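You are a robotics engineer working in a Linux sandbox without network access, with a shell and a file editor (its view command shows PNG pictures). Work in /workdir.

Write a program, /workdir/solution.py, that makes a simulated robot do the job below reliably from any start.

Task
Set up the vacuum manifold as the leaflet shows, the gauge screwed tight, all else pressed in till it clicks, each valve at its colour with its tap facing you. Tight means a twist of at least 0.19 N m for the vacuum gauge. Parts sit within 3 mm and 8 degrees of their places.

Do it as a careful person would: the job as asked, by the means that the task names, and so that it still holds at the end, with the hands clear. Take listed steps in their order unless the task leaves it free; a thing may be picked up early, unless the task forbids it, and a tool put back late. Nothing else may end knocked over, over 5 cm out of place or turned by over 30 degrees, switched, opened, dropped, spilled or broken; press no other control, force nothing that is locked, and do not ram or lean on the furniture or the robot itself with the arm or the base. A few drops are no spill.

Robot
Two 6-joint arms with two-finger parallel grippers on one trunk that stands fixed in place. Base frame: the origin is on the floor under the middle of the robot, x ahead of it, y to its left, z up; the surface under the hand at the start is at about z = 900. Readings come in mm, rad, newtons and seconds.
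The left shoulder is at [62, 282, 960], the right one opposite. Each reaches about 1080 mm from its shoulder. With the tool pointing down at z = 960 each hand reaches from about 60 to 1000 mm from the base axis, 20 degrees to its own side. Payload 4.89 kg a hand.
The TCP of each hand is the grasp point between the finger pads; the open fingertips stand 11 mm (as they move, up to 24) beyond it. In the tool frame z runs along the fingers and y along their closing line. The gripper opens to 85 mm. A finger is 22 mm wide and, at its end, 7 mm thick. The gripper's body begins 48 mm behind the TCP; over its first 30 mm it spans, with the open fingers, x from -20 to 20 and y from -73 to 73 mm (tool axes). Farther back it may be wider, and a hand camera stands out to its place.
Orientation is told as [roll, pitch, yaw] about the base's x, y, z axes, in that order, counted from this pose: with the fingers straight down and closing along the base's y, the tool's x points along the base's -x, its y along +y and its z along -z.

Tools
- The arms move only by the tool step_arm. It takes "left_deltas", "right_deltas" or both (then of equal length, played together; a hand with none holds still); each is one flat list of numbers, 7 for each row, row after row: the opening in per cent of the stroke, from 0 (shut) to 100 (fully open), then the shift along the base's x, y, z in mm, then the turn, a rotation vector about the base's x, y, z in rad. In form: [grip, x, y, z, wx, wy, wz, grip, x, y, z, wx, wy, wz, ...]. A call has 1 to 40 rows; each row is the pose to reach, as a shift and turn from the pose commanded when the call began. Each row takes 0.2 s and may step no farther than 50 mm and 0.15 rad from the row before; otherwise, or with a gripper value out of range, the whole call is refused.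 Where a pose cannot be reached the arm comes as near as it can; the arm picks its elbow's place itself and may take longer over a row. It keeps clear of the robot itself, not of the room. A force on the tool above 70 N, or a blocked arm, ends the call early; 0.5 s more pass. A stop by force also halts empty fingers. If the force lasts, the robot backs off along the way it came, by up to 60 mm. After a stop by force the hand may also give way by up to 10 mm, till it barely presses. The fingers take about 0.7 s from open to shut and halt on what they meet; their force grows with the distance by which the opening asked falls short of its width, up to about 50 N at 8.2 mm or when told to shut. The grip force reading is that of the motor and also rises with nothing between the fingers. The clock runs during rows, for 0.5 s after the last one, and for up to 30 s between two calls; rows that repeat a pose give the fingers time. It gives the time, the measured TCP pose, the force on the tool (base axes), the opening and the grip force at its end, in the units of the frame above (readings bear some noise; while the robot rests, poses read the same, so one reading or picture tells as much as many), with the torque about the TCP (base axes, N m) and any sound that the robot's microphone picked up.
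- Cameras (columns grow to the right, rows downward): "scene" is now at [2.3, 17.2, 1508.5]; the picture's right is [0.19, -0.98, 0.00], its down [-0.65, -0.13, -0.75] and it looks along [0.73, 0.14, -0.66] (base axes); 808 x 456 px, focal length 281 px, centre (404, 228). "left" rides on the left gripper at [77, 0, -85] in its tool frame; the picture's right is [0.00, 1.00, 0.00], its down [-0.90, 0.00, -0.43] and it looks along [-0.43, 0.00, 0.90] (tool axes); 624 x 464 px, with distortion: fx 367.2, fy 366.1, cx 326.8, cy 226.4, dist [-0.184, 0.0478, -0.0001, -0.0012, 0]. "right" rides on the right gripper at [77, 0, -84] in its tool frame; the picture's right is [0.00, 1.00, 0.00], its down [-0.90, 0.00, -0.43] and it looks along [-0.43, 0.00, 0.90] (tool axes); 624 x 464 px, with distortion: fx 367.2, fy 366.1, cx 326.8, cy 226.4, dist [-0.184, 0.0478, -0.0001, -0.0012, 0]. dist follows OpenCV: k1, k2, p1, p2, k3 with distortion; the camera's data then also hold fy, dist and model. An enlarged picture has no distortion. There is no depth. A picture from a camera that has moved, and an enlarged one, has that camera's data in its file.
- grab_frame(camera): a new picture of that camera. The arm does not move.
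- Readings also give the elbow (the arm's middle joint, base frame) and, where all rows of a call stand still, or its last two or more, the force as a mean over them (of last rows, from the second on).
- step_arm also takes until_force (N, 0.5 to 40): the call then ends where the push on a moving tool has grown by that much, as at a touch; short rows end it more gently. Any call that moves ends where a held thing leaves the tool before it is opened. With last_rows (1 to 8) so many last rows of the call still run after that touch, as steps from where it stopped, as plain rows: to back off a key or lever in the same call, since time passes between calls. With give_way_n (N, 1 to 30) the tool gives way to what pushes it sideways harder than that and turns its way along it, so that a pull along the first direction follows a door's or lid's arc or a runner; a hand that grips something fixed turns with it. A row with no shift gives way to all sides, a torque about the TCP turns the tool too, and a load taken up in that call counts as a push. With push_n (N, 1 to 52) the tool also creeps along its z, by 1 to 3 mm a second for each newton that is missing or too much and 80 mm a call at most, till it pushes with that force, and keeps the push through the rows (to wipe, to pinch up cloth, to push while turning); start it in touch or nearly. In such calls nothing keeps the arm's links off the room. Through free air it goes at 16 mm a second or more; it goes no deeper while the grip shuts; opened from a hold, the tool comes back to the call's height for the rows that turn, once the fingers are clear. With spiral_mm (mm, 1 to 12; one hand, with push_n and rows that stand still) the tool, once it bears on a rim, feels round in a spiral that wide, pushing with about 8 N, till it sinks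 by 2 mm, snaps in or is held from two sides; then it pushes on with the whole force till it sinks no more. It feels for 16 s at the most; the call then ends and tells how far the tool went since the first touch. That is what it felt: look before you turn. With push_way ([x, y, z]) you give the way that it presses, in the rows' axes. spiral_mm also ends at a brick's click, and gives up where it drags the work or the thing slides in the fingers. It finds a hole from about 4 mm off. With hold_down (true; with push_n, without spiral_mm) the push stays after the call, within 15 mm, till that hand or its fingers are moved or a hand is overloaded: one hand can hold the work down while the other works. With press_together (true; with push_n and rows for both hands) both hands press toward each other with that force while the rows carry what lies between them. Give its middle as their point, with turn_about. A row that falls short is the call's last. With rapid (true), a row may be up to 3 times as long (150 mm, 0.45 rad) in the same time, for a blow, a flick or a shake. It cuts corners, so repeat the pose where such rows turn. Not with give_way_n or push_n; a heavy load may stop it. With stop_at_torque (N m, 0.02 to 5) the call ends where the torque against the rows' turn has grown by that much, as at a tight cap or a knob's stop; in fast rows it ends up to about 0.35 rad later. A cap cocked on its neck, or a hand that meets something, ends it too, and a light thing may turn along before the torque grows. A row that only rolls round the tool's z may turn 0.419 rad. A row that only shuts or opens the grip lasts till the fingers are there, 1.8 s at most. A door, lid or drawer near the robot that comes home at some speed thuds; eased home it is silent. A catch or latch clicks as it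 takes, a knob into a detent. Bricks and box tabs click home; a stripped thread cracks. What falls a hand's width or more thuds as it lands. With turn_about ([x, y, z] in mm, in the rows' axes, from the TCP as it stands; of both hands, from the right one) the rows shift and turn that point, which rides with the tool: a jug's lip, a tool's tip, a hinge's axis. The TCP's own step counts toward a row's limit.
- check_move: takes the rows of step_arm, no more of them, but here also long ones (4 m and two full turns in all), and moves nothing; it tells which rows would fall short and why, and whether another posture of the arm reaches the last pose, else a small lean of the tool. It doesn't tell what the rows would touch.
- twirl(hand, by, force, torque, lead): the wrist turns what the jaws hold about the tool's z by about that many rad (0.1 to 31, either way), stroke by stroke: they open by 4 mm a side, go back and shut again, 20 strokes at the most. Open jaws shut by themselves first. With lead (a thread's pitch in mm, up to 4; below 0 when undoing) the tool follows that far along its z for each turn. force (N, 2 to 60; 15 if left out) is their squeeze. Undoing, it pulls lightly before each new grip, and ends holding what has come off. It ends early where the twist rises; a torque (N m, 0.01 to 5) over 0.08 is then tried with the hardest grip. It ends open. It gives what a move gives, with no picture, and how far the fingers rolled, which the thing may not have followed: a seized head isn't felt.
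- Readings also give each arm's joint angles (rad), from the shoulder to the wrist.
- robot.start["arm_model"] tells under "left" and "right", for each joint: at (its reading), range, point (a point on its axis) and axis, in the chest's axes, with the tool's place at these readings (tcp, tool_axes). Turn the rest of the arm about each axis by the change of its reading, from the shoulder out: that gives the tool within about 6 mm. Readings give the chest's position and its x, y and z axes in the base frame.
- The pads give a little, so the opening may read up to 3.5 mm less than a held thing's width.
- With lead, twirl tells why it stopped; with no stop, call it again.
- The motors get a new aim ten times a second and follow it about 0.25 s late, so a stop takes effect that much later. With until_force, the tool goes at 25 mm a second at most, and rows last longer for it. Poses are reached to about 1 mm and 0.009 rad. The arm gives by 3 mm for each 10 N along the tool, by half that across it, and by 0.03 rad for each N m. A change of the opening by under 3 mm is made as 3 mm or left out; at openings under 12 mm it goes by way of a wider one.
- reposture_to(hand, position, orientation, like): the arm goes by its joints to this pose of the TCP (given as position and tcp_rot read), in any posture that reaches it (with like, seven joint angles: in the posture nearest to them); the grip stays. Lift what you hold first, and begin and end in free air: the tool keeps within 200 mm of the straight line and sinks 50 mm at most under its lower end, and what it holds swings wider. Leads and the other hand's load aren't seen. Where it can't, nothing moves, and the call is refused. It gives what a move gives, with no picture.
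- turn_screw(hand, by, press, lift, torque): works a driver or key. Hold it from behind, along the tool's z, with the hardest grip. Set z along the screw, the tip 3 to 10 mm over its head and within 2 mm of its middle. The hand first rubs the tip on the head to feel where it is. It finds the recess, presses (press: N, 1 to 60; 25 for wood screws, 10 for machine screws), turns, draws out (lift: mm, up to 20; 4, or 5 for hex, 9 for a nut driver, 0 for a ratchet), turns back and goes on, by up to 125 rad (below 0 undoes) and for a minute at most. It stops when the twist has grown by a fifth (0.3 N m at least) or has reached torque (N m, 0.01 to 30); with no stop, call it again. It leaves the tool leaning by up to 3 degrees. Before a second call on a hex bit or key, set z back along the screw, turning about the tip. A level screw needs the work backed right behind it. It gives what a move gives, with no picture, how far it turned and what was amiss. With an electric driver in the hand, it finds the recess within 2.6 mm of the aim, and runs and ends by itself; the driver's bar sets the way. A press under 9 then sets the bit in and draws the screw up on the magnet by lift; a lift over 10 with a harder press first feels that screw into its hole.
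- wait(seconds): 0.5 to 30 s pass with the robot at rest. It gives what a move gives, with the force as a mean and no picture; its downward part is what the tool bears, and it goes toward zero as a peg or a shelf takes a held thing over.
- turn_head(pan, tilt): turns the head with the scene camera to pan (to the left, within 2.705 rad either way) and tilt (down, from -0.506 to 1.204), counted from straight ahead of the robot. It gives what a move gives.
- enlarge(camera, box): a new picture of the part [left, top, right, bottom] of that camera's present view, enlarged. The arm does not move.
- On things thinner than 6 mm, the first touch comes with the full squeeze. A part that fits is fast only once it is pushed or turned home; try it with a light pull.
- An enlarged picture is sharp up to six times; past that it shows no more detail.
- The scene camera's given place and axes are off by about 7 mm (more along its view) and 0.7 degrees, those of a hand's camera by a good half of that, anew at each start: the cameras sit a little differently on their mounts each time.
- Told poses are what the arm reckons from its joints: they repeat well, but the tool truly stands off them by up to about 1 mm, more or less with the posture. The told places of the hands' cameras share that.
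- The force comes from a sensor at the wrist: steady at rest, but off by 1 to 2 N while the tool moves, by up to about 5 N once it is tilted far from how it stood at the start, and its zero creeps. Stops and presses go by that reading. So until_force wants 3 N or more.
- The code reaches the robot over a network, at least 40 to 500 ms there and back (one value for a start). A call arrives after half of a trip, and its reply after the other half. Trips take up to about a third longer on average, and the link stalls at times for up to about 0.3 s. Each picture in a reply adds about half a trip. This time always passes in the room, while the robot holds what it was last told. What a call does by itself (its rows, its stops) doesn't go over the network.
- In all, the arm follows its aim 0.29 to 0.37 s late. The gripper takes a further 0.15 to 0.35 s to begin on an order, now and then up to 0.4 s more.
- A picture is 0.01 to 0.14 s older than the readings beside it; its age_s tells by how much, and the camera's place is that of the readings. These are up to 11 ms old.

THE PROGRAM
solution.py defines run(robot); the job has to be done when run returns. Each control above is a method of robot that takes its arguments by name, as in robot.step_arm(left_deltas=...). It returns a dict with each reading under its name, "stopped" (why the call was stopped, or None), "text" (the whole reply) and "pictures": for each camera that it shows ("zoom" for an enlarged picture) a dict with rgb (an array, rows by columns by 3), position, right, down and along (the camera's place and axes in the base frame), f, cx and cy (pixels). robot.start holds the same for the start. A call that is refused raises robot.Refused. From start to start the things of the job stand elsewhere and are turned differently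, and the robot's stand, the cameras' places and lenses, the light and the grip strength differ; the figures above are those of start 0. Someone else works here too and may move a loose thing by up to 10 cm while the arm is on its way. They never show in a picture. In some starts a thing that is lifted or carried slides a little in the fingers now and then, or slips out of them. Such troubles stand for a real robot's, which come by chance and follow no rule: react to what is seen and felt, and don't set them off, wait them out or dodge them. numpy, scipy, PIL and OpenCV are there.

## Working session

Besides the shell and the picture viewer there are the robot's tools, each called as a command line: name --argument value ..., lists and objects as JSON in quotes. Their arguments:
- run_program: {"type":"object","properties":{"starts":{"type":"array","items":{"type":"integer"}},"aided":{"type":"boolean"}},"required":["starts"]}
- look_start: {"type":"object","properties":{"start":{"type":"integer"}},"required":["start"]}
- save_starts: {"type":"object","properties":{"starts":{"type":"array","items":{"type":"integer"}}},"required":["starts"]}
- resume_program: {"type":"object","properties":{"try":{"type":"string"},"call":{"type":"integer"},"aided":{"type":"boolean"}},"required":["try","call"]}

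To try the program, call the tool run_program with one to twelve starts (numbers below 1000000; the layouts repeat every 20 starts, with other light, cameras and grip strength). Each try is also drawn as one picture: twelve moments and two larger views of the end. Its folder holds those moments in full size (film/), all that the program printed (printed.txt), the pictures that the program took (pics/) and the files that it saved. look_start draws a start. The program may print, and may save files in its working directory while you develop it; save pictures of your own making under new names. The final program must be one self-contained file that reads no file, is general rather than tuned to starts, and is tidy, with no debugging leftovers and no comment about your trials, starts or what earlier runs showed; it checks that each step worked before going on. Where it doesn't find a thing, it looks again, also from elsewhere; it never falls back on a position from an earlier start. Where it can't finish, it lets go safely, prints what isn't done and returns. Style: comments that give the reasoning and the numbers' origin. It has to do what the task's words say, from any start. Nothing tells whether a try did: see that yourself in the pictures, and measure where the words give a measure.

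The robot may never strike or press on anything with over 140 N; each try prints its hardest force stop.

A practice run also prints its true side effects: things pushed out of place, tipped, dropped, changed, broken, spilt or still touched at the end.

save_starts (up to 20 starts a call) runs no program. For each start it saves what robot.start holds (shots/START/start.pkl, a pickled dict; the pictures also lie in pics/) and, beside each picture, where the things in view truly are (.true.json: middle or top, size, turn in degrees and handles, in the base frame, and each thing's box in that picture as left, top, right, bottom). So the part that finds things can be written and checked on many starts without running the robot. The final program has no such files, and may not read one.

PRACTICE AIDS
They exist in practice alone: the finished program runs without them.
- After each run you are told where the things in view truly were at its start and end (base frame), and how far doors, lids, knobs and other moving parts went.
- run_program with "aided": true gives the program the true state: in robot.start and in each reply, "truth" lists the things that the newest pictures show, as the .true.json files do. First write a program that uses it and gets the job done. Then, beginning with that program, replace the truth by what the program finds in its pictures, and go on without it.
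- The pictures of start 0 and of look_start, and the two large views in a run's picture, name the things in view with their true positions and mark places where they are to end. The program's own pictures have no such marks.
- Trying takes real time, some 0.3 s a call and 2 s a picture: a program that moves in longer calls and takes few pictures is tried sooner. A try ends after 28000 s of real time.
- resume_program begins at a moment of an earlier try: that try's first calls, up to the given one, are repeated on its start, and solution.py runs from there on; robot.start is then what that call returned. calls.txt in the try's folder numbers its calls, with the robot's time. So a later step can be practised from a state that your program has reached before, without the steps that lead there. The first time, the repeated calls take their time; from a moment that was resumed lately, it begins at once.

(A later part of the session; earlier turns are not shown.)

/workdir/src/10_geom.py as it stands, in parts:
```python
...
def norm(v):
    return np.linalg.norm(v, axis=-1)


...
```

```bash
cd /workdir; ls . src dev runs; cat src/*.py
```

```text
.:
dev
pics
runs
shots
solution.py
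src
start0
v

dev:
base0.py
e1.py
e2.py
e3.py
e4.py
e5.py
e6.py
e7.py
lib.py
mont.py

runs:
002_start0
003_start0
004_start0
005_start0
005_start5
006_start0
007_start0
008_start0
009_start0

src:
10_geom.py
20_shapes.py
30_view.py
import itertools
import math

import cv2
import numpy as np
from scipy.spatial.transform import Rotation

# ---------------------------------------------------------------------------
# Geometry.  A pose is a 4 x 4 matrix; lengths are mm, angles rad.
# ---------------------------------------------------------------------------
X, Y, Z = np.eye(3)
DOWN = np.diag([-1.0, 1.0, -1.0])  # the tool's axes at roll = pitch = yaw = 0


def vec(*values):
    return np.array(values, float)


def norm(v):
    return np.linalg.norm(v, axis=-1)


def unit(v):
    return v / np.maximum(norm(v), 1e-9)[..., None]


def rot(v):
    """Rotation matrix of a rotation vector."""
    return cv2.Rodrigues(np.array(v, float))[0]


def rotvec(R):
    return Rotation.from_matrix(R).as_rotvec()


def angle(a, b):
    return math.acos(np.clip(unit(a) @ unit(b), -1.0, 1.0))


def wrap(a):
    return (a + math.pi) % (2 * math.pi) - math.pi


def heading(v):
    return math.atan2(v[1], v[0])


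def pose(R=np.eye(3), p=(0, 0, 0)):
    T = np.eye(4)
    T[:3, :3], T[:3, 3] = R, p
    return T


def shift(*p):
    return pose(p=np.ravel(p))


def turn(v):
    return pose(rot(v))


def inv(T):
    return pose(T[:3, :3].T, -T[:3, :3].T @ T[:3, 3])


def apply(T, points):
    return np.asarray(points, float) @ T[:3, :3].T + T[:3, 3]


def step6(x):
    """The small pose change with shift x[:3] and rotation vector x[3:6]."""
    return pose(rot(x[3:6]), x[:3])


def axes_from(z, x):
    """Axes with this z, and x as near to the given one as it can be."""
    z = unit(z)
    x = unit(x - z * (x @ z))
    return np.stack([x, np.cross(z, x), z], 1)


def spread(a, b, gap):
    """Evenly spaced values inside a..b, about `gap` apart."""
    n = max(1, round(abs(b - a) / gap))
    return a + (b - a) * (np.arange(n) + 0.5) / n


# ---------------------------------------------------------------------------
# Shapes.  Each gives the edges that it shows to an eye (points and their
# tangents), and tells which lines of sight it blocks.
# ---------------------------------------------------------------------------
SKIN = 0.2  # solids are shrunk by this, so that they don't hide their own edges


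def slab(start, way, low, high):
    """Interval of t in which start + t * way lies between low and high."""
    way = np.where(np.abs(way) < 1e-9, 1e-9, way)
    a, b = (low - start) / way, (high - start) / way
    return np.minimum(a, b), np.maximum(a, b)


class Ring:
    """A circle drawn on a face: a hole's rim or a printed dot."""

    def __init__(self, centre, radius, axis=Z):
        self.centre, self.radius, self.axis = vec(*centre), radius, axis
        self.u, self.v = np.roll(axis, 1), np.roll(axis, 2)

    def edges(self, eye, gap):
        a = spread(0, 2 * math.pi, min(gap / self.radius, 0.5))[:, None]
        out = np.cos(a) * self.u + np.sin(a) * self.v
        return self.centre + self.radius * out, np.cos(a) * self.v - np.sin(a) * self.u

    def blocks(self, points, eye):
        return np.zeros(len(points), bool)


class Rod:
    """A cylinder or cone from `low` to `high` along an axis through `at`."""

    def __init__(self, low, high, radius, top_radius=None, axis=Z, at=(0, 0, 0), rims=(0, 1)):
        self.low, self.high, self.axis, self.at = low, high, axis, vec(*at)
        self.radii = radius, top_radius or radius
        self.ends = [Ring(self.at + h * axis, r, axis) for h, r in zip((low, high), self.radii)]
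        self.rims = [self.ends[i] for i in rims]

    def edges(self, eye, gap):
        found = [ring.edges(eye, gap) for ring in self.rims]
        (r0, r1), length = self.radii, self.high - self.low
        height = (eye - self.at) @ self.axis
        out = eye - self.at - height * self.axis
        # The outline runs where the line of sight grazes the side.
        cos = (r0 + (r1 - r0) * (height - self.low) / length) / max(norm(out), 1e-6)
        if abs(cos) < 0.9:
            out = unit(out)
            across = math.sqrt(1 - cos * cos) * np.cross(self.axis, out)
            t = spread(0, 1, gap / length)[:, None]
            for side in (cos * out + across, cos * out - across):
                a = self.ends[0].centre + r0 * side
                b = self.ends[1].centre + r1 * side
                found.append((a + t * (b - a), np.tile(unit(b - a), (len(t), 1))))
        return join(found)

    def blocks(self, points, eye):
        start, way = points - self.at, eye - points
        h, dh = start @ self.axis, way @ self.axis
        t0, t1 = slab(h, dh, self.low + SKIN, self.high - SKIN)
        a = np.maximum((way * way).sum(1) - dh * dh, 1e-9)
        b = (start * way).sum(1) - h * dh
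        c = (start * start).sum(1) - h * h - (min(self.radii) - SKIN) ** 2
        root = np.sqrt(np.maximum(b * b - a * c, 0))
        return np.maximum(np.maximum(t0, (-b - root) / a), 0) < np.minimum(t1, (-b + root) / a)


class Block:
    """A box between two corners, with its edges rounded off by `bevel`."""

    def __init__(self, low, high, bevel=0.0, drawn=True):
        self.low, self.high = np.minimum(low, high) * 1.0, np.maximum(low, high) * 1.0
        self.bevel, self.drawn = bevel, drawn

    def edges(self, eye, gap):
        found = []
        low, high = self.low + self.bevel, self.high - self.bevel
        for k, si, sj in itertools.product(range(3 * self.drawn), (-1, 1), (-1, 1)):
            i, j = (k + 1) % 3, (k + 2) % 3
            point = np.zeros(3)
            point[i], point[j] = high[i] if si > 0 else low[i], high[j] if sj > 0 else low[j]
            facing_i, facing_j = si * (eye - point)[i], sj * (eye - point)[j]
            if facing_i * facing_j < 0:  # on the outline: graze the rounding
                graze = unit(vec(abs(facing_j), abs(facing_i))) * self.bevel
                point[i] += si * graze[0]
                point[j] += sj * graze[1]
            elif self.bevel or facing_i < 0:  # a rounded crease is too soft to place
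                continue
            along = np.eye(3)[k]
            t = spread(low[k], high[k], gap)[:, None]
            found.append((point + t * along, np.tile(along, (len(t), 1))))
        return join(found)

    def blocks(self, points, eye):
        inset = SKIN + 0.3 * self.bevel
        t0, t1 = slab(points, eye - points, self.low + inset, self.high - inset)
        return np.maximum(t0.max(1), 0) < np.minimum(t1.min(1), 1)

    def distance(self, points):
        outside = np.maximum(self.low - points, points - self.high)
        return norm(np.maximum(outside, 0)) + np.minimum(outside.max(-1), 0)


def join(pieces):
    pieces = pieces or [(np.zeros((0, 3)), np.zeros((0, 3)))]
    return tuple(np.concatenate(column) for column in zip(*pieces))


def hidden(shapes, points, eye):
    return np.any([shape.blocks(points, eye) for shape in shapes], axis=0)


def outline(shapes, eye, gap):
    """The edges of these shapes that an eye (in their frame) can see."""
    points, tangents = join([shape.edges(eye, gap) for shape in shapes])
    seen = ~hidden(shapes, points, eye)
    return points[seen], tangents[seen]


# ---------------------------------------------------------------------------
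# Pictures, and fitting shapes to their edges.
# ---------------------------------------------------------------------------
# Brightness and two colour differences; the colour ones count more, as they
# mark a part's border but not a shadow's.
CHANNELS = np.array([[0.33, 0.34, 0.33], [1.0, 0.0, -1.0], [-0.6, 1.2, -0.6]], np.float32)


class View:
    """An undistorted picture with its camera's pose."""

    def __init__(self, picture, camera):
        self.camera = camera
        self.f = picture["f"]
        self.centre = vec(picture["cx"], picture["cy"]) - 0.5  # pixel middles
        self.rgb = cv2.GaussianBlur(picture["rgb"].astype(np.float32), (0, 0), 0.8)
        self.size = vec(*self.rgb.shape[1::-1])
        self.screens = []  # (pose in the camera's frame, shapes) that may hide things

    def pixels(self, points):
        """Pixels of points in the camera's frame."""
        return self.centre + self.f * points[..., :2] / np.maximum(points[..., 2:], 1.0)

    def project(self, points):
        return self.pixels(apply(inv(self.camera), points))

    def ray(self, pixels):
        flat = (np.asarray(pixels, float) - self.centre) / self.f
        return np.concatenate([flat, np.ones_like(flat[..., :1])], -1) @ self.camera[:3, :3].T

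    def at_height(self, pixels, z):
        ray, eye = self.ray(pixels), self.camera[:3, 3]
        return eye + ray * (z - eye[2]) / np.minimum(ray[..., 2:], -1e-3)

    def shows(self, points, margin=3):
        """Which points (camera frame) lie in the picture with nothing in front."""
        pixels = self.pixels(points)
        seen = ((pixels > margin) & (pixels < self.size - margin)).all(1) & (points[:, 2] > 20)
        for place, shapes in self.screens:
            back = inv(place)
            seen &= ~hidden(shapes, apply(back, points), back[:3, 3])
        return seen

    def colours(self, pixels):
        return sample(self.rgb, pixels)


def sample(image, pixels):
    flat = pixels.reshape(-1, pixels.shape[-2], 2).astype(np.float32)
    values = cv2.remap(image, flat, None, cv2.INTER_LINEAR, borderMode=cv2.BORDER_REPLICATE)
    return values.reshape(pixels.shape[:-1] + image.shape[2:])


def match_edges(view, shapes, place, reach, gap):
    """Search across each visible edge of the shapes (posed in the camera's frame)
    for the picture's edge, up to `reach` mm away.  Gives the model points, the
    edge normals, the pixels found, the edges' strength (0 to 1) and mm per pixel."""
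    points, tangents = outline(shapes, inv(place)[:3, 3], gap)
    seen = view.shows(apply(place, points))
    points, tangents = points[seen], tangents[seen]
    if len(points) < 4:
        return None
    local = apply(place, points)
    pixels = view.pixels(local)
    along = unit(view.pixels(apply(place, points + 0.1 * tangents)) - pixels)
    normals = along[:, ::-1] * (1, -1)
    scale = np.median(local[:, 2]) / view.f
    span = max(reach / scale, 2.5)
    stride = max(1.0, span / 12)
    offsets = stride * np.arange(-math.ceil(span / stride) - 2, math.ceil(span / stride) + 3)
    line = pixels[:, None] + normals[:, None] * offsets[:, None]
    # Three parallel profiles: their mean has less grain, and their difference
    # gives away edges that cross the model's instead of following it.
    side = along[:, None] * 1.5 * stride
    left, middle, right = (view.colours(line + k * side) @ CHANNELS.T for k in (-1, 0, 1))
    profile = (left + middle + right) / 3
    light = profile[..., 0].mean(1, keepdims=True) + 25
    across = norm(profile[:, 2:] - profile[:, :-2]) / light
    crossing = norm(right - left)[:, 1:-1] / light / 1.5
    inner = across[:, 1:-1]
    clean = np.maximum(inner - crossing[:, 1:-1], 0)
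    strength = clean ** 2 / (clean ** 2 + 0.05 ** 2)
    peaks = (inner >= across[:, :-2]) & (inner >= across[:, 2:])
    merit = peaks * strength * clean ** 0.3 * np.exp(-(offsets[2:-2] / span) ** 2)
    rows, best = np.arange(len(points)), merit.argmax(1)
    a, b, c = (across[rows, best + k] for k in range(3))
    fine = np.clip(0.5 * (a - c) / np.minimum(a - 2 * b + c, -1e-6), -0.5, 0.5)
    found = pixels + normals * (offsets[best + 2] + fine * stride)[:, None]
    return points, normals, found, (strength * peaks)[rows, best], scale


def fit(sights, start, prior, reaches, gap=1.2):
    """Adjust parameters till the models' edges lie on the pictures' edges.

    sights: (view, shapes, function from parameters to pose in the camera's frame).
    prior: function from parameters to residuals in standard deviations.
    Gives the parameters and, for each sight, the share of edges that match."""
    x, tiny = np.array(start, float), 1e-4
    for reach in reaches:
        trials = [x] + list(x + tiny * np.eye(len(x)))
        columns, weights, tolerances = [], [], []
        for view, shapes, place in sights:
            match = match_edges(view, shapes, place(x), reach, gap)
            if match:
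                points, normals, found, strength, scale = match
                columns.append([((view.pixels(apply(place(t), points)) - found) * normals).sum(1)
                                * scale for t in trials])
                # Errors of neighbouring edge points aren't independent; 0.15 mm plus
                # half a pixel each gives the priors their due.
                weights.append(strength / (0.15 + 0.5 * scale) ** 2)
                tolerances.append(np.full(len(points), max(0.3 * reach, 0.6 * scale)))
        if not columns:
            break
        errors, weight, tolerance = (np.concatenate(v, -1) for v in (columns, weights, tolerances))
        beliefs = np.array([prior(t) for t in trials])
        J, K = (errors[1:] - errors[0]).T / tiny, (beliefs[1:] - beliefs[0]).T / tiny
        change = np.zeros(len(x))
        for _ in range(4):  # reweighting drops the edges that belong to something else
            w = weight / (1 + ((errors[0] + J @ change) / tolerance) ** 2) ** 2
            change = -np.linalg.solve(J.T @ (J * w[:, None]) + K.T @ K + 1e-3 * np.eye(len(x)),
                                      J.T @ (w * errors[0]) + K.T @ beliefs[0])
        x = x + change
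    return x, [agreement(view, shapes, place(x), gap) for view, shapes, place in sights]


def agreement(view, shapes, place, gap=1.2):
    """Share of the model's visible edges that have a picture edge right at them."""
    match = match_edges(view, shapes, place, 0.6, gap)
    if not match:
        return 0.0
    points, normals, found, strength, scale = match
    miss = ((view.pixels(apply(place, points)) - found) * normals).sum(1) * scale
    return float(np.mean(strength * np.exp(-(miss / (0.25 + 0.7 * scale)) ** 2)))
```

```bash
cd /workdir; cat dev/base0.py dev/lib.py dev/mont.py; cat dev/e7.py
```

```text
import numpy as np, pickle, math, cv2
from scipy.spatial.transform import Rotation as Rot
R0=np.diag([-1.,1,-1])
def rot(v): return Rot.from_rotvec(v).as_matrix()
def rvec(R): return Rot.from_matrix(R).as_rotvec()
def rpy(r,p,y): return Rot.from_euler('xyz',[r,p,y]).as_matrix()@R0
def unit(v): v=np.asarray(v,float); return v/np.linalg.norm(v)
class B:
    def __init__(s,robot):
        s.r=robot; s.last=robot.start; s.grip={h:min(100,s.last[h+'_gripper_width']/0.853) for h in('left','right')}; s.log=[]
    def pose(s,h):
        return np.array(s.last[h+'_position'],float), rpy(*s.last[h+'_tcp_rot'])
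    def call(s,name,**k):
        r=getattr(s.r,name)(**k)
        if 'left_position' in r: s.last=r
        if r.get('stopped'): print(name,'STOPPED',r['stopped'])
        return r
    def note(s,r,h):
        extra=[l for l in r['text'].split('\n') if not l.startswith(('left','right','chest','head','time_s'))]
        print(f"t={r['time_s']} {h} p={r[h+'_position']} rot={r[h+'_tcp_rot']} F={r[h+'_wrist_force']} T={r[h+'_torque']} w={r[h+'_gripper_width']} gf={r[h+'_gripper_force']}",*extra)
    def move(s,h,p=None,R=None,grip=None,step=40,astep=0.14,hold=0,**k):
        p0,Ra=s.pose(h)
        d=np.zeros(3) if p is None else np.asarray(p,float)-p0
        w=np.zeros(3) if R is None else rvec(R@Ra.T)
        if grip is not None: s.grip[h]=grip
        n=int(max(1,math.ceil(np.linalg.norm(d)/step),math.ceil(np.linalg.norm(w)/astep)))
        rows=[]
        for i in list(range(1,n+1))+[n]*hold: rows+=[float(s.grip[h])]+[float(x) for x in d*i/n]+[float(x) for x in w*i/n]
        return s.call('step_arm',**{h+'_deltas':rows},**k)
    def pic(s,cam,box=None,tag=''):
        r=s.call('grab_frame',camera=cam) if box is None else s.call('enlarge',camera=cam,box=[float(x) for x in box])
        p=r['pictures'][cam if box is None else 'zoom']
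        return p
def project(c,P):
    P=np.atleast_2d(P)-c['position']
    z=P@c['along']; x=P@c['right']/z; y=P@c['down']/z
    if 'dist' in c:
        k1,k2,p1,p2,k3=c['dist']; r2=x*x+y*y; g=1+k1*r2+k2*r2*r2+k3*r2**3
        x,y=x*g+2*p1*x*y+p2*(r2+2*x*x), y*g+p1*(r2+2*y*y)+2*p2*x*y
    return np.stack([c['f']*x+c['cx'],c.get('fy',c['f'])*y+c['cy']],1)
CAMR=np.array([[0,1,0],[-.9033,0,-.4291],[-.4291,0,.9033]]).T
def look_pose(target,dist,az,el):
    """tool pose so that camera looks at target from dist; az: direction of view in xy; el: down angle"""
    a=np.array([math.cos(az)*math.cos(el),math.sin(az)*math.cos(el),-math.sin(el)])
    right=np.array([-math.sin(az),math.cos(az),0]); down=np.cross(a,right)
    R=np.stack([right,down,a],1)@CAMR.T
    return np.asarray(target)-a*dist-R@np.array([77,0,-85.]),R
import glob,pickle,sys,json,time
sys.path.insert(0,'/workdir/dev')
from mont import mont
for _f in sorted(glob.glob('/workdir/src/*.py')): exec(compile(open(_f).read(),_f,'exec'))
np.set_printoptions(precision=2,suppress=True,linewidth=160)
def told(pic): return pose(Rotation.from_matrix(np.stack([pic['right'],pic['down'],pic['along']],1)).as_matrix(),pic['position'])
def loadpic(path):
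    p=json.load(open(path[:-4]+'.json')); p={k:(np.array(v) if isinstance(v,list) else v) for k,v in p.items()}; p['rgb']=cv2.imread(path)[...,::-1].copy(); return p
def draw(view,items,gamma=0.7,gap=0.6):
    im=(255*(np.clip(view.rgb[...,::-1],0,255)/255)**gamma).astype(np.uint8).copy()
    for shapes,place in items:
        P,_=outline(shapes,inv(place)[:3,3],gap); L=apply(place,P)
        if len(P)==0: continue
        for u in view.pixels(L[view.shows(L)]): cv2.circle(im,(int(u[0]*16),int(u[1]*16)),12,(255,0,255),-1,cv2.LINE_AA,4)
    return im
def geofit(make,g0,viewsets,reaches=(1.5,1,.6,.4,.3,.3),gap=0.8,sig=None):
    """joint fit of geometry g and a free pose per (view,place)"""
    g=np.array(g0,float); places=[p.copy() for _,p in viewsets]; n=len(g)
    for reach in reaches:
        rows=[];rhs=[];N=n+6*len(places)
        for k,(v,_) in enumerate(viewsets):
            pl=places[k]; sh=make(g); m=match_edges(v,sh,pl,reach,gap)
            if not m: continue
            P,nr,fo,st,sc=m; e=((v.pixels(apply(pl,P))-fo)*nr).sum(1)*sc
            J=np.zeros((len(P),N)); eye=inv(pl)[:3,3]
            from scipy.spatial import cKDTree
            A,At=join([s.edges(eye,gap) for s in sh]); idx=cKDTree(np.c_[A]).query(P)[1]
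            for i in range(n):
                for d in(1e-3,-1e-3):
                    B,_=join([s.edges(eye,gap) for s in make(g+d*np.eye(n)[i])])
                    if len(B)==len(A): J[:,i]=(((v.pixels(apply(pl,B[idx]))-fo)*nr).sum(1)*sc-e)/d; break
            for i in range(6): J[:,n+6*k+i]=(((v.pixels(apply(pl@step6(1e-4*np.eye(6)[i]),P))-fo)*nr).sum(1)*sc-e)/1e-4
            w=np.sqrt(st)/(1+(e/max(.3*reach,.6*sc))**2)/(.05+.5*sc)
            rows.append(J*w[:,None]); rhs.append(-e*w)
        J=np.vstack(rows+[np.diag(np.r_[1/np.array(sig if sig is not None else [1.]*n),np.tile([.3,.3,.3,5,5,5],len(places))])]); r=np.concatenate(rhs+[np.zeros(N)])
        d=np.linalg.lstsq(J,r,rcond=None)[0]; g+=d[:n]
        places=[p@step6(d[n+6*k:n+6*k+6]) for k,p in enumerate(places)]
    return g,places
import sys,cv2,numpy as np
def mont(out,files,cols=2,scale=1.0,gamma=1.0):
    ims=[]
    for f in files:
        im=cv2.imread(f) if isinstance(f,str) else f
        if gamma!=1: im=(255*(im/255.)**gamma).astype(np.uint8)
        if scale!=1: im=cv2.resize(im,None,fx=scale,fy=scale,interpolation=cv2.INTER_AREA if scale<1 else cv2.INTER_CUBIC)
        im=im.copy()
        if isinstance(f,str): cv2.putText(im,f.split('/')[-1][:-4],(4,14),0,0.45,(0,255,255),1)
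        ims.append(im)
    h=max(i.shape[0] for i in ims); w=max(i.shape[1] for i in ims)
    rows=(len(ims)+cols-1)//cols
    M=np.zeros((rows*h,cols*w,3),np.uint8)
    for k,i in enumerate(ims): M[k//cols*h:k//cols*h+i.shape[0],k%cols*w:k%cols*w+i.shape[1]]=i
    cv2.imwrite(out,M)
if __name__=='__main__':
    mont(sys.argv[1],sys.argv[5:],int(sys.argv[2]),float(sys.argv[3]),float(sys.argv[4]))
def go(b,h,p,R=None,**k):
    return b.move(h,p,R,hold=2,**k)
def run(robot):
    b=B(robot); b.grip['left']=0; b.grip['right']=100
    h='left'; P=np.array([611,204.6,964]); R=rpy(0,0,math.pi/2-0.24)
    def out():
        r=b.move(h,b.pose(h)[0]*[1,1,0]+[0,0,1024],step=3,hold=2); print('   out',r['left_position'],r['left_gripper_width'],r['text'].split('tilt:')[-1][14:].replace('\n',' '))
    for name,dx,dy,n,kw in (('rim',-5,0,5,dict(push_n=20)),('push8',0,0,10,dict(push_n=8)),('give',0,0,15,dict(push_n=8,give_way_n=1)),('give',1,1,15,dict(push_n=8,give_way_n=1)),
             ('spiral',0,0,3,dict(push_n=8,spiral_mm=3)),('spiral',1,-1,3,dict(push_n=8,spiral_mm=3)),('spiral',-2,1.5,3,dict(push_n=8,spiral_mm=3)),('spiral',0,0,3,dict(push_n=25,spiral_mm=3))):
        go(b,h,[P[0]+dx,P[1]+dy,1019],R); print(name,dx,dy,b.pose(h)[0],b.last['time_s'])
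        try: b.note(b.call('step_arm',left_deltas=[0]*7*n,**kw),h)
        except robot.Refused as e: print('refused',e)
        out()
    print([(t['name'],t['centre'],t['yaw'],t['tilt']) for t in b.call('grab_frame',camera='left')['truth'] if 'yellow' in t['name']])
```

```bash
cd /workdir; ls v shots/0 shots/0/pics runs/003_start0/pics | head -120; python3 dev/mont.py v/a.png 2 1.0 0.8 shots/0/pics/000_scene.png shots/13/pics/000_scene.png shots/11/pics/000_scene.png shots/5/pics/000_scene.png
```

```text
runs/003_start0/pics:
000_left.json
000_left.png
000_right.json
000_right.png
000_scene.json
000_scene.png
005_zoom.json
005_zoom.png
006_zoom.json
006_zoom.png
007_zoom.json
007_zoom.png
008_zoom.json
008_zoom.png
011_zoom.json
011_zoom.png
013_zoom.json
013_zoom.png
016_zoom.json
016_zoom.png
018_zoom.json
018_zoom.png
021_zoom.json
021_zoom.png
023_zoom.json
023_zoom.png
026_zoom.json
026_zoom.png
028_zoom.json
028_zoom.png
032_zoom.json
032_zoom.png
035_zoom.json
035_zoom.png
037_zoom.json
037_zoom.png
040_zoom.json
040_zoom.png
042_zoom.json
042_zoom.png
045_zoom.json
045_zoom.png

shots/0:
pics
start.pkl

shots/0/pics:
000_left.json
000_left.png
000_left.true.json
000_right.json
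000_right.png
000_right.true.json
000_scene.json
000_scene.png
000_scene.true.json

v:
a.png
b.png
c.png
scenes0.png
scenes1.png
```

View /workdir/v/a.png

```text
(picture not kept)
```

```bash
cd /workdir; P=runs/003_start0/pics; Q=runs/006_start0/pics; python3 dev/mont.py v/a.png 4 0.7 0.8 $P/011_zoom.png $P/016_zoom.png $P/021_zoom.png $P/026_zoom.png $P/032_zoom.png $P/037_zoom.png $P/042_zoom.png $P/045_zoom.png $Q/039_zoom.png $Q/044_zoom.png $Q/076_zoom.png $Q/081_zoom.png; ls $Q runs/005_start0/pics | head -100
```

```text
runs/005_start0/pics:
000_left.json
000_left.png
000_right.json
000_right.png
000_scene.json
000_scene.png
005_zoom.json
005_zoom.png
007_zoom.json
007_zoom.png
008_zoom.json
008_zoom.png
011_zoom.json
011_zoom.png
012_zoom.json
012_zoom.png
015_zoom.json
015_zoom.png
017_zoom.json
017_zoom.png
020_zoom.json
020_zoom.png
022_zoom.json
022_zoom.png
025_zoom.json
025_zoom.png
030_zoom.json
030_zoom.png
033_zoom.json
033_zoom.png
035_zoom.json
035_zoom.png
038_zoom.json
038_zoom.png
045_zoom.json
045_zoom.png
047_zoom.json
047_zoom.png
050_zoom.json
050_zoom.png
052_zoom.json
052_zoom.png
055_zoom.json
055_zoom.png
058_zoom.json
058_zoom.png
060_zoom.json
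060_zoom.png
063_zoom.json
063_zoom.png
068_zoom.json
068_zoom.png
071_zoom.json
071_zoom.png
073_zoom.json
073_zoom.png
076_zoom.json
076_zoom.png

runs/006_start0/pics:
000_left.json
000_left.png
000_right.json
000_right.png
000_scene.json
000_scene.png
010_right.json
010_right.png
018_scene.json
018_scene.png
021_scene.json
021_scene.png
024_scene.json
024_scene.png
027_scene.json
027_scene.png
039_zoom.json
039_zoom.png
044_zoom.json
044_zoom.png
062_scene.json
062_scene.png
063_zoom.json
063_zoom.png
067_scene.json
067_scene.png
076_zoom.json
076_zoom.png
081_zoom.json
081_zoom.png
082_zoom.json
082_zoom.png
101_scene.json
101_scene.png
102_zoom.json
102_zoom.png
```

View /workdir/v/a.png

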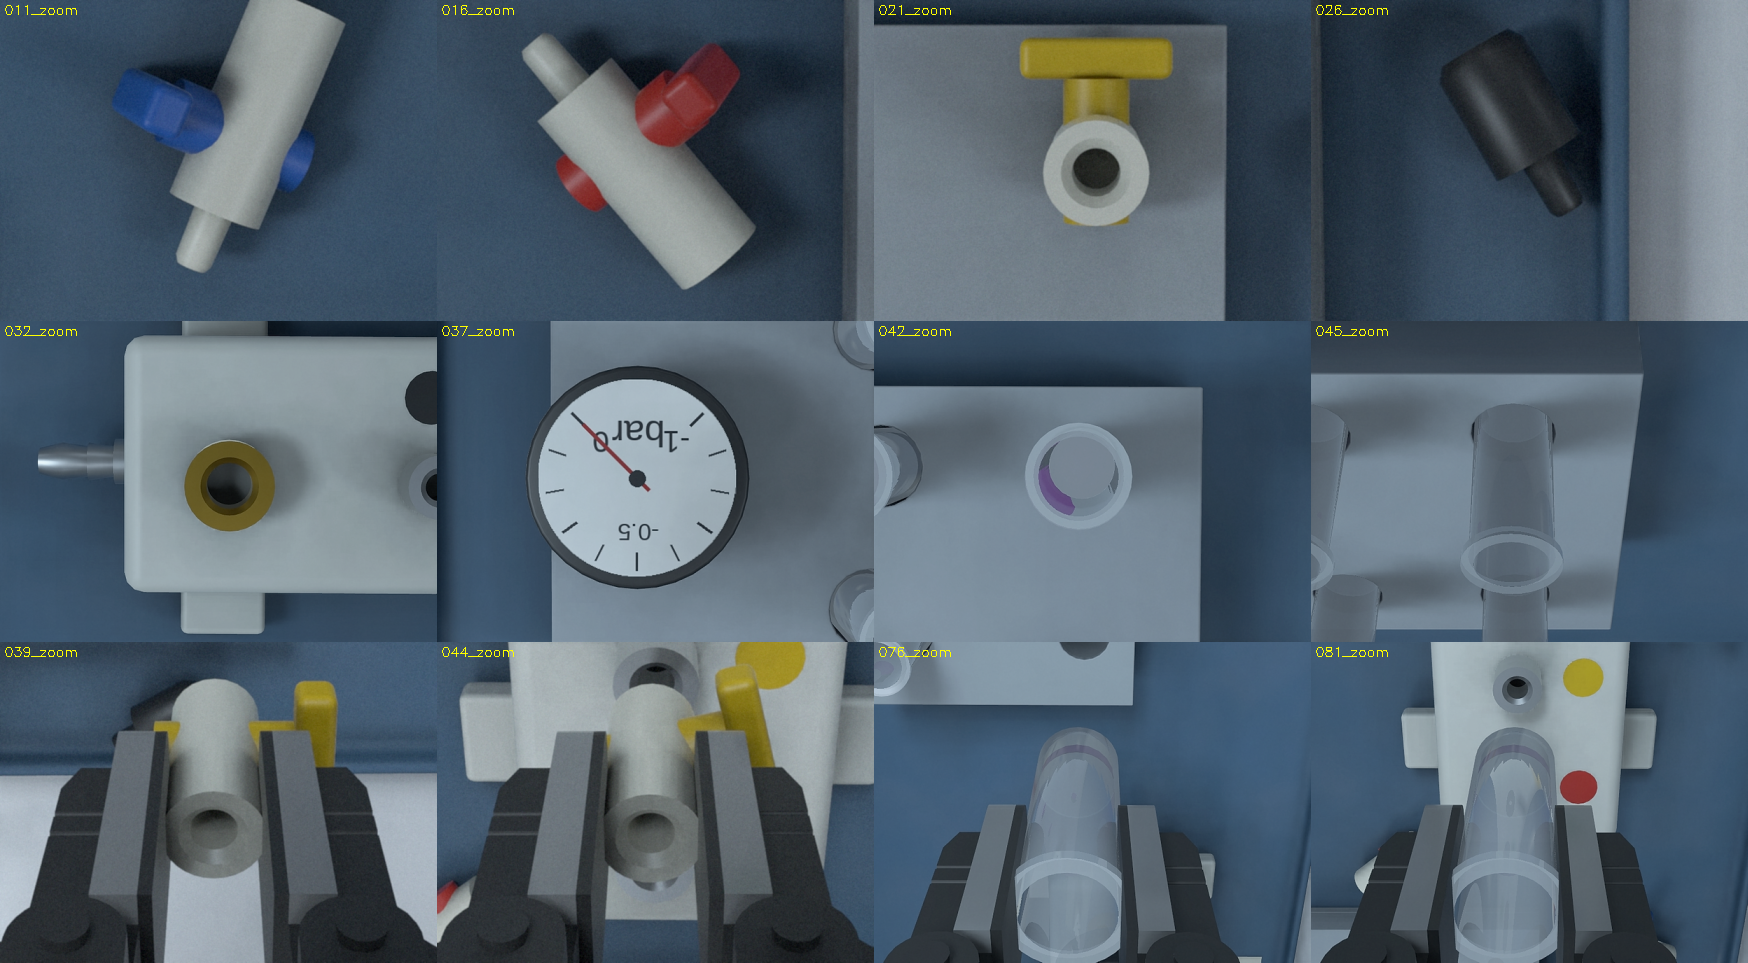

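```bash
cd /workdir; cat > /tmp/a.py <<'E'
exec(open('dev/lib.py').read())
s=pickle.load(open('shots/0/start.pkl','rb'))
print(s.keys()); print(json.dumps(s['arm_model'],default=lambda a:np.round(a,4).tolist()))
for i in range(20):
    T=json.load(open(f'shots/{i}/pics/000_scene.true.json'))
    T=T if isinstance(T,list) else T.get('things',T)
    if i==0: print(T[0],[t['name'] for t in T])
    m=[t for t in T if t['name'].endswith('manifold')][0]; c=np.array(m['centre'])
    p1=c[:2]+[4,137]; boss=c[:2]+[4,37-149]
    print(i,'tray',c[:2]+[50,2],'p1 from right',round(norm(p1-[60,-420])),'p6 from left',round(norm(p1-[0,200]-[60,420])),'gauge from right',round(norm(c[:2]+[50,-356]-[60,-420])), [ (t['name'][:3],int(t['centre'][0]-c[0]-50),int(t['centre'][1]-c[1]-2),int(t.get('tilt',0))) for t in T if 'valve' in t['name'] and 'holder' not in t['name'] or 'stopper' in t['name']])
E
python3 /tmp/a.py
```

```text
dict_keys(['stopped', 'text', 'time_s', 'left_position', 'left_tcp_rot', 'left_wrist_force', 'left_torque', 'left_gripper_width', 'left_gripper_force', 'left_joint angles', 'left_elbow', 'right_position', 'right_tcp_rot', 'right_wrist_force', 'right_torque', 'right_gripper_width', 'right_gripper_force', 'right_joint angles', 'right_elbow', 'chest position', 'chest axes', 'head pan, tilt', 'pictures', 'arm_model'])
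{"left": {"at": [-0.01134, -0.15673, 0.0, 1.52612, 1.36973, 1.57027, -0.01152], "range": [[-2.96706, 2.96706], [-1.65806, 1.95477], [0.0, 0.0], [0.03491, 2.86234], [-1.15192, 4.76475], [-2.96706, 2.96706], [-3.05433, 3.05433]], "point": [[60.0, 420.0, 0.0], [61.6, 282.0, 0.0], [61.6, 282.0, 0.0], [-6.2, 412.2, 419.8], [377.8, 416.6, 498.2], [379.2, 289.6, 498.2], [479.3, 290.7, 398.3]], "axis": [[0.0, 0.0, -1.0], [-0.0114, 0.9999, 0.0], [0.0, 0.0, 0.0], [-0.0114, 0.9999, 0.0], [0.0114, -0.9999, 0.0], [0.9999, 0.0114, 0.0005], [-0.0005, 0.0005, 1.0]], "slides": [false, false, false, false, false, false, false], "tcp": [479.3, 290.6, 256.2], "tool_axes": [[-1.0, 0.0001, -0.0005], [0.0001, 1.0, -0.0005], [0.0005, -0.0005, -1.0]]}, "right": {"at": [0.49707, -0.08971, 0.0, 1.32401, 1.23465, 1.57097, 0.49707], "range": [[-2.96706, 2.96706], [-1.65806, 1.95477], [0.0, 0.0], [0.03491, 2.86234], [-1.15192, 4.76475], [-2.96706, 2.96706], [-3.05433, 3.05433]], "point": [[60.0, -420.0, 0.0], [-5.8, -298.7, 0.0], [-5.8, -298.7, 0.0], [23.2, -432.0, 423.3], [348.5, -255.5, 552.7], [287.9, -143.9, 552.7], [375.8, -96.2, 452.7]], "axis": [[0.0, 0.0, 1.0], [-0.4768, 0.879, 0.0], [0.0, 0.0, 0.0], [-0.4768, 0.879, 0.0], [0.4768, -0.879, 0.0], [-0.879, -0.4768, -0.0003], [0.0003, 0.0, -1.0]], "slides": [false, false, false, false, false, false, false], "tcp": [375.9, -96.2, 310.7], "tool_axes": [[-1.0, 0.0, -0.0003], [0.0, 1.0, 0.0], [0.0003, 0.0, -1.0]]}}
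{'name': 'vacuum gauge', 'centre': [657.0, -248.0, 950.0], 'size': [48.0, 48.0, 43.0], 'yaw': -90.0, 'tilt': 0, 'foot_top_z': [929.0, 972.0], 'box': [534, 227, 554, 244]} ['vacuum gauge', 'luer stopper', 'luer stopper', 'red luer valve', 'yellow luer valve', 'green luer valve', 'blue luer valve', 'binding column', 'binding column', 'binding column', 'binding column', 'vacuum manifold', 'valve holder', 'manifold tray']
0 tray [657. 110.] p1 from right 864 p6 from left 667 gauge from right 621 [('lue', -22, 405, 90), ('lue', 52, -37, 90), ('red', 4, 196, 91), ('yel', -40, 355, 0), ('gre', 30, 355, 0), ('blu', -100, 239, 91)]
1 tray [757.  60.] p1 from right 896 p6 from left 777 gauge from right 708 [('lue', -93, 387, 90), ('lue', 32, -10, 90), ('red', 30, 300, 0), ('yel', -113, 322, 91), ('gre', 30, 355, 0), ('blu', -115, 227, 91)]
2 tray [807. 110.] p1 from right 966 p6 from left 795 gauge from right 767 [('lue', 90, 262, 90), ('lue', 28, -37, 90), ('red', 12, 206, 91), ('yel', -128, 342, 91), ('gre', 7, 395, 91), ('blu', -79, 257, 91)]
3 tray [757. 160.] p1 from right 967 p6 from left 728 gauge from right 732 [('lue', 120, 292, 90), ('lue', 66, 282, 90), ('red', 94, 198, 91), ('yel', -39, 355, 0), ('gre', 85, 358, 91), ('blu', -67, 292, 111)]
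4 tray [707.  60.] p1 from right 860 p6 from left 736 gauge from right 658 [('lue', 120, -60, 90), ('lue', 128, 299, 90), ('red', 118, 234, 91), ('yel', -26, 394, 91), ('gre', 105, 405, 91), ('blu', -40, 300, 0)]
5 tray [707. 110.] p1 from right 896 p6 from left 708 gauge from right 669 [('lue', 36, 24, 90), ('red', 30, 300, 0), ('yel', -80, 376, 91), ('gre', 35, 403, 103), ('blu', -100, 321, 91)]
6 tray [707.  60.] p1 from right 860 p6 from left 736 gauge from right 658 [('lue', -127, 305, 90), ('lue', 124, 266, 90), ('red', 71, 327, 91), ('yel', -75, 406, 97), ('gre', 51, 392, 91), ('blu', -83, 239, 91)]
7 tray [657.  60.] p1 from right 826 p6 from left 696 gauge from right 609 [('lue', -90, 238, 90), ('lue', 119, 262, 90), ('red', 30, 206, 91), ('yel', -25, 392, 91), ('gre', 77, 353, 91), ('blu', -40, 300, 0)]
8 tray [807. 110.] p1 from right 966 p6 from left 795 gauge from right 767 [('lue', 50, -23, 90), ('lue', -21, 394, 90), ('red', 28, 195, 91), ('yel', -112, 343, 91), ('gre', 73, 328, 91), ('blu', -78, 190, 91)]
9 tray [707.  60.] p1 from right 860 p6 from left 736 gauge from right 658 [('lue', 58, -16, 90), ('lue', -116, 227, 90), ('red', 75, 260, 91), ('yel', -63, 386, 91), ('gre', 91, 322, 91), ('blu', -23, 199, 91)]
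10 tray [757.  60.] p1 from right 896 p6 from left 777 gauge from right 708 [('lue', -129, 306, 90), ('lue', -40, 204, 90), ('red', 114, 316, 91), ('yel', -7, 406, 106), ('gre', 92, 403, 97), ('blu', -71, 329, 109)]
11 tray [757.  60.] p1 from right 896 p6 from left 777 gauge from right 708 [('lue', 87, 342, 90), ('lue', 41, 457, 90), ('red', 111, 253, 91), ('yel', -40, 355, 0), ('gre', 30, 355, 0), ('blu', -40, 300, 0)]
12 tray [757.  60.] p1 from right 896 p6 from left 777 gauge from right 708 [('lue', 109, -37, 90), ('lue', -113, 305, 90), ('red', 122, 274, 91), ('yel', -25, 407, 107), ('gre', 119, 393, 91), ('blu', -40, 300, 0)]Traceback (most recent call last):
  File "/tmp/a.py", line 8, in <module>
    m=[t for t in T if t['name'].endswith('manifold')][0]; c=np.array(m['centre'])
      ~~~~~~~~~~~~~~~~~~~~~~~~~~~~~~~~~~~~~~~~~~~~~~~~^^^
IndexError: list index out of range
```

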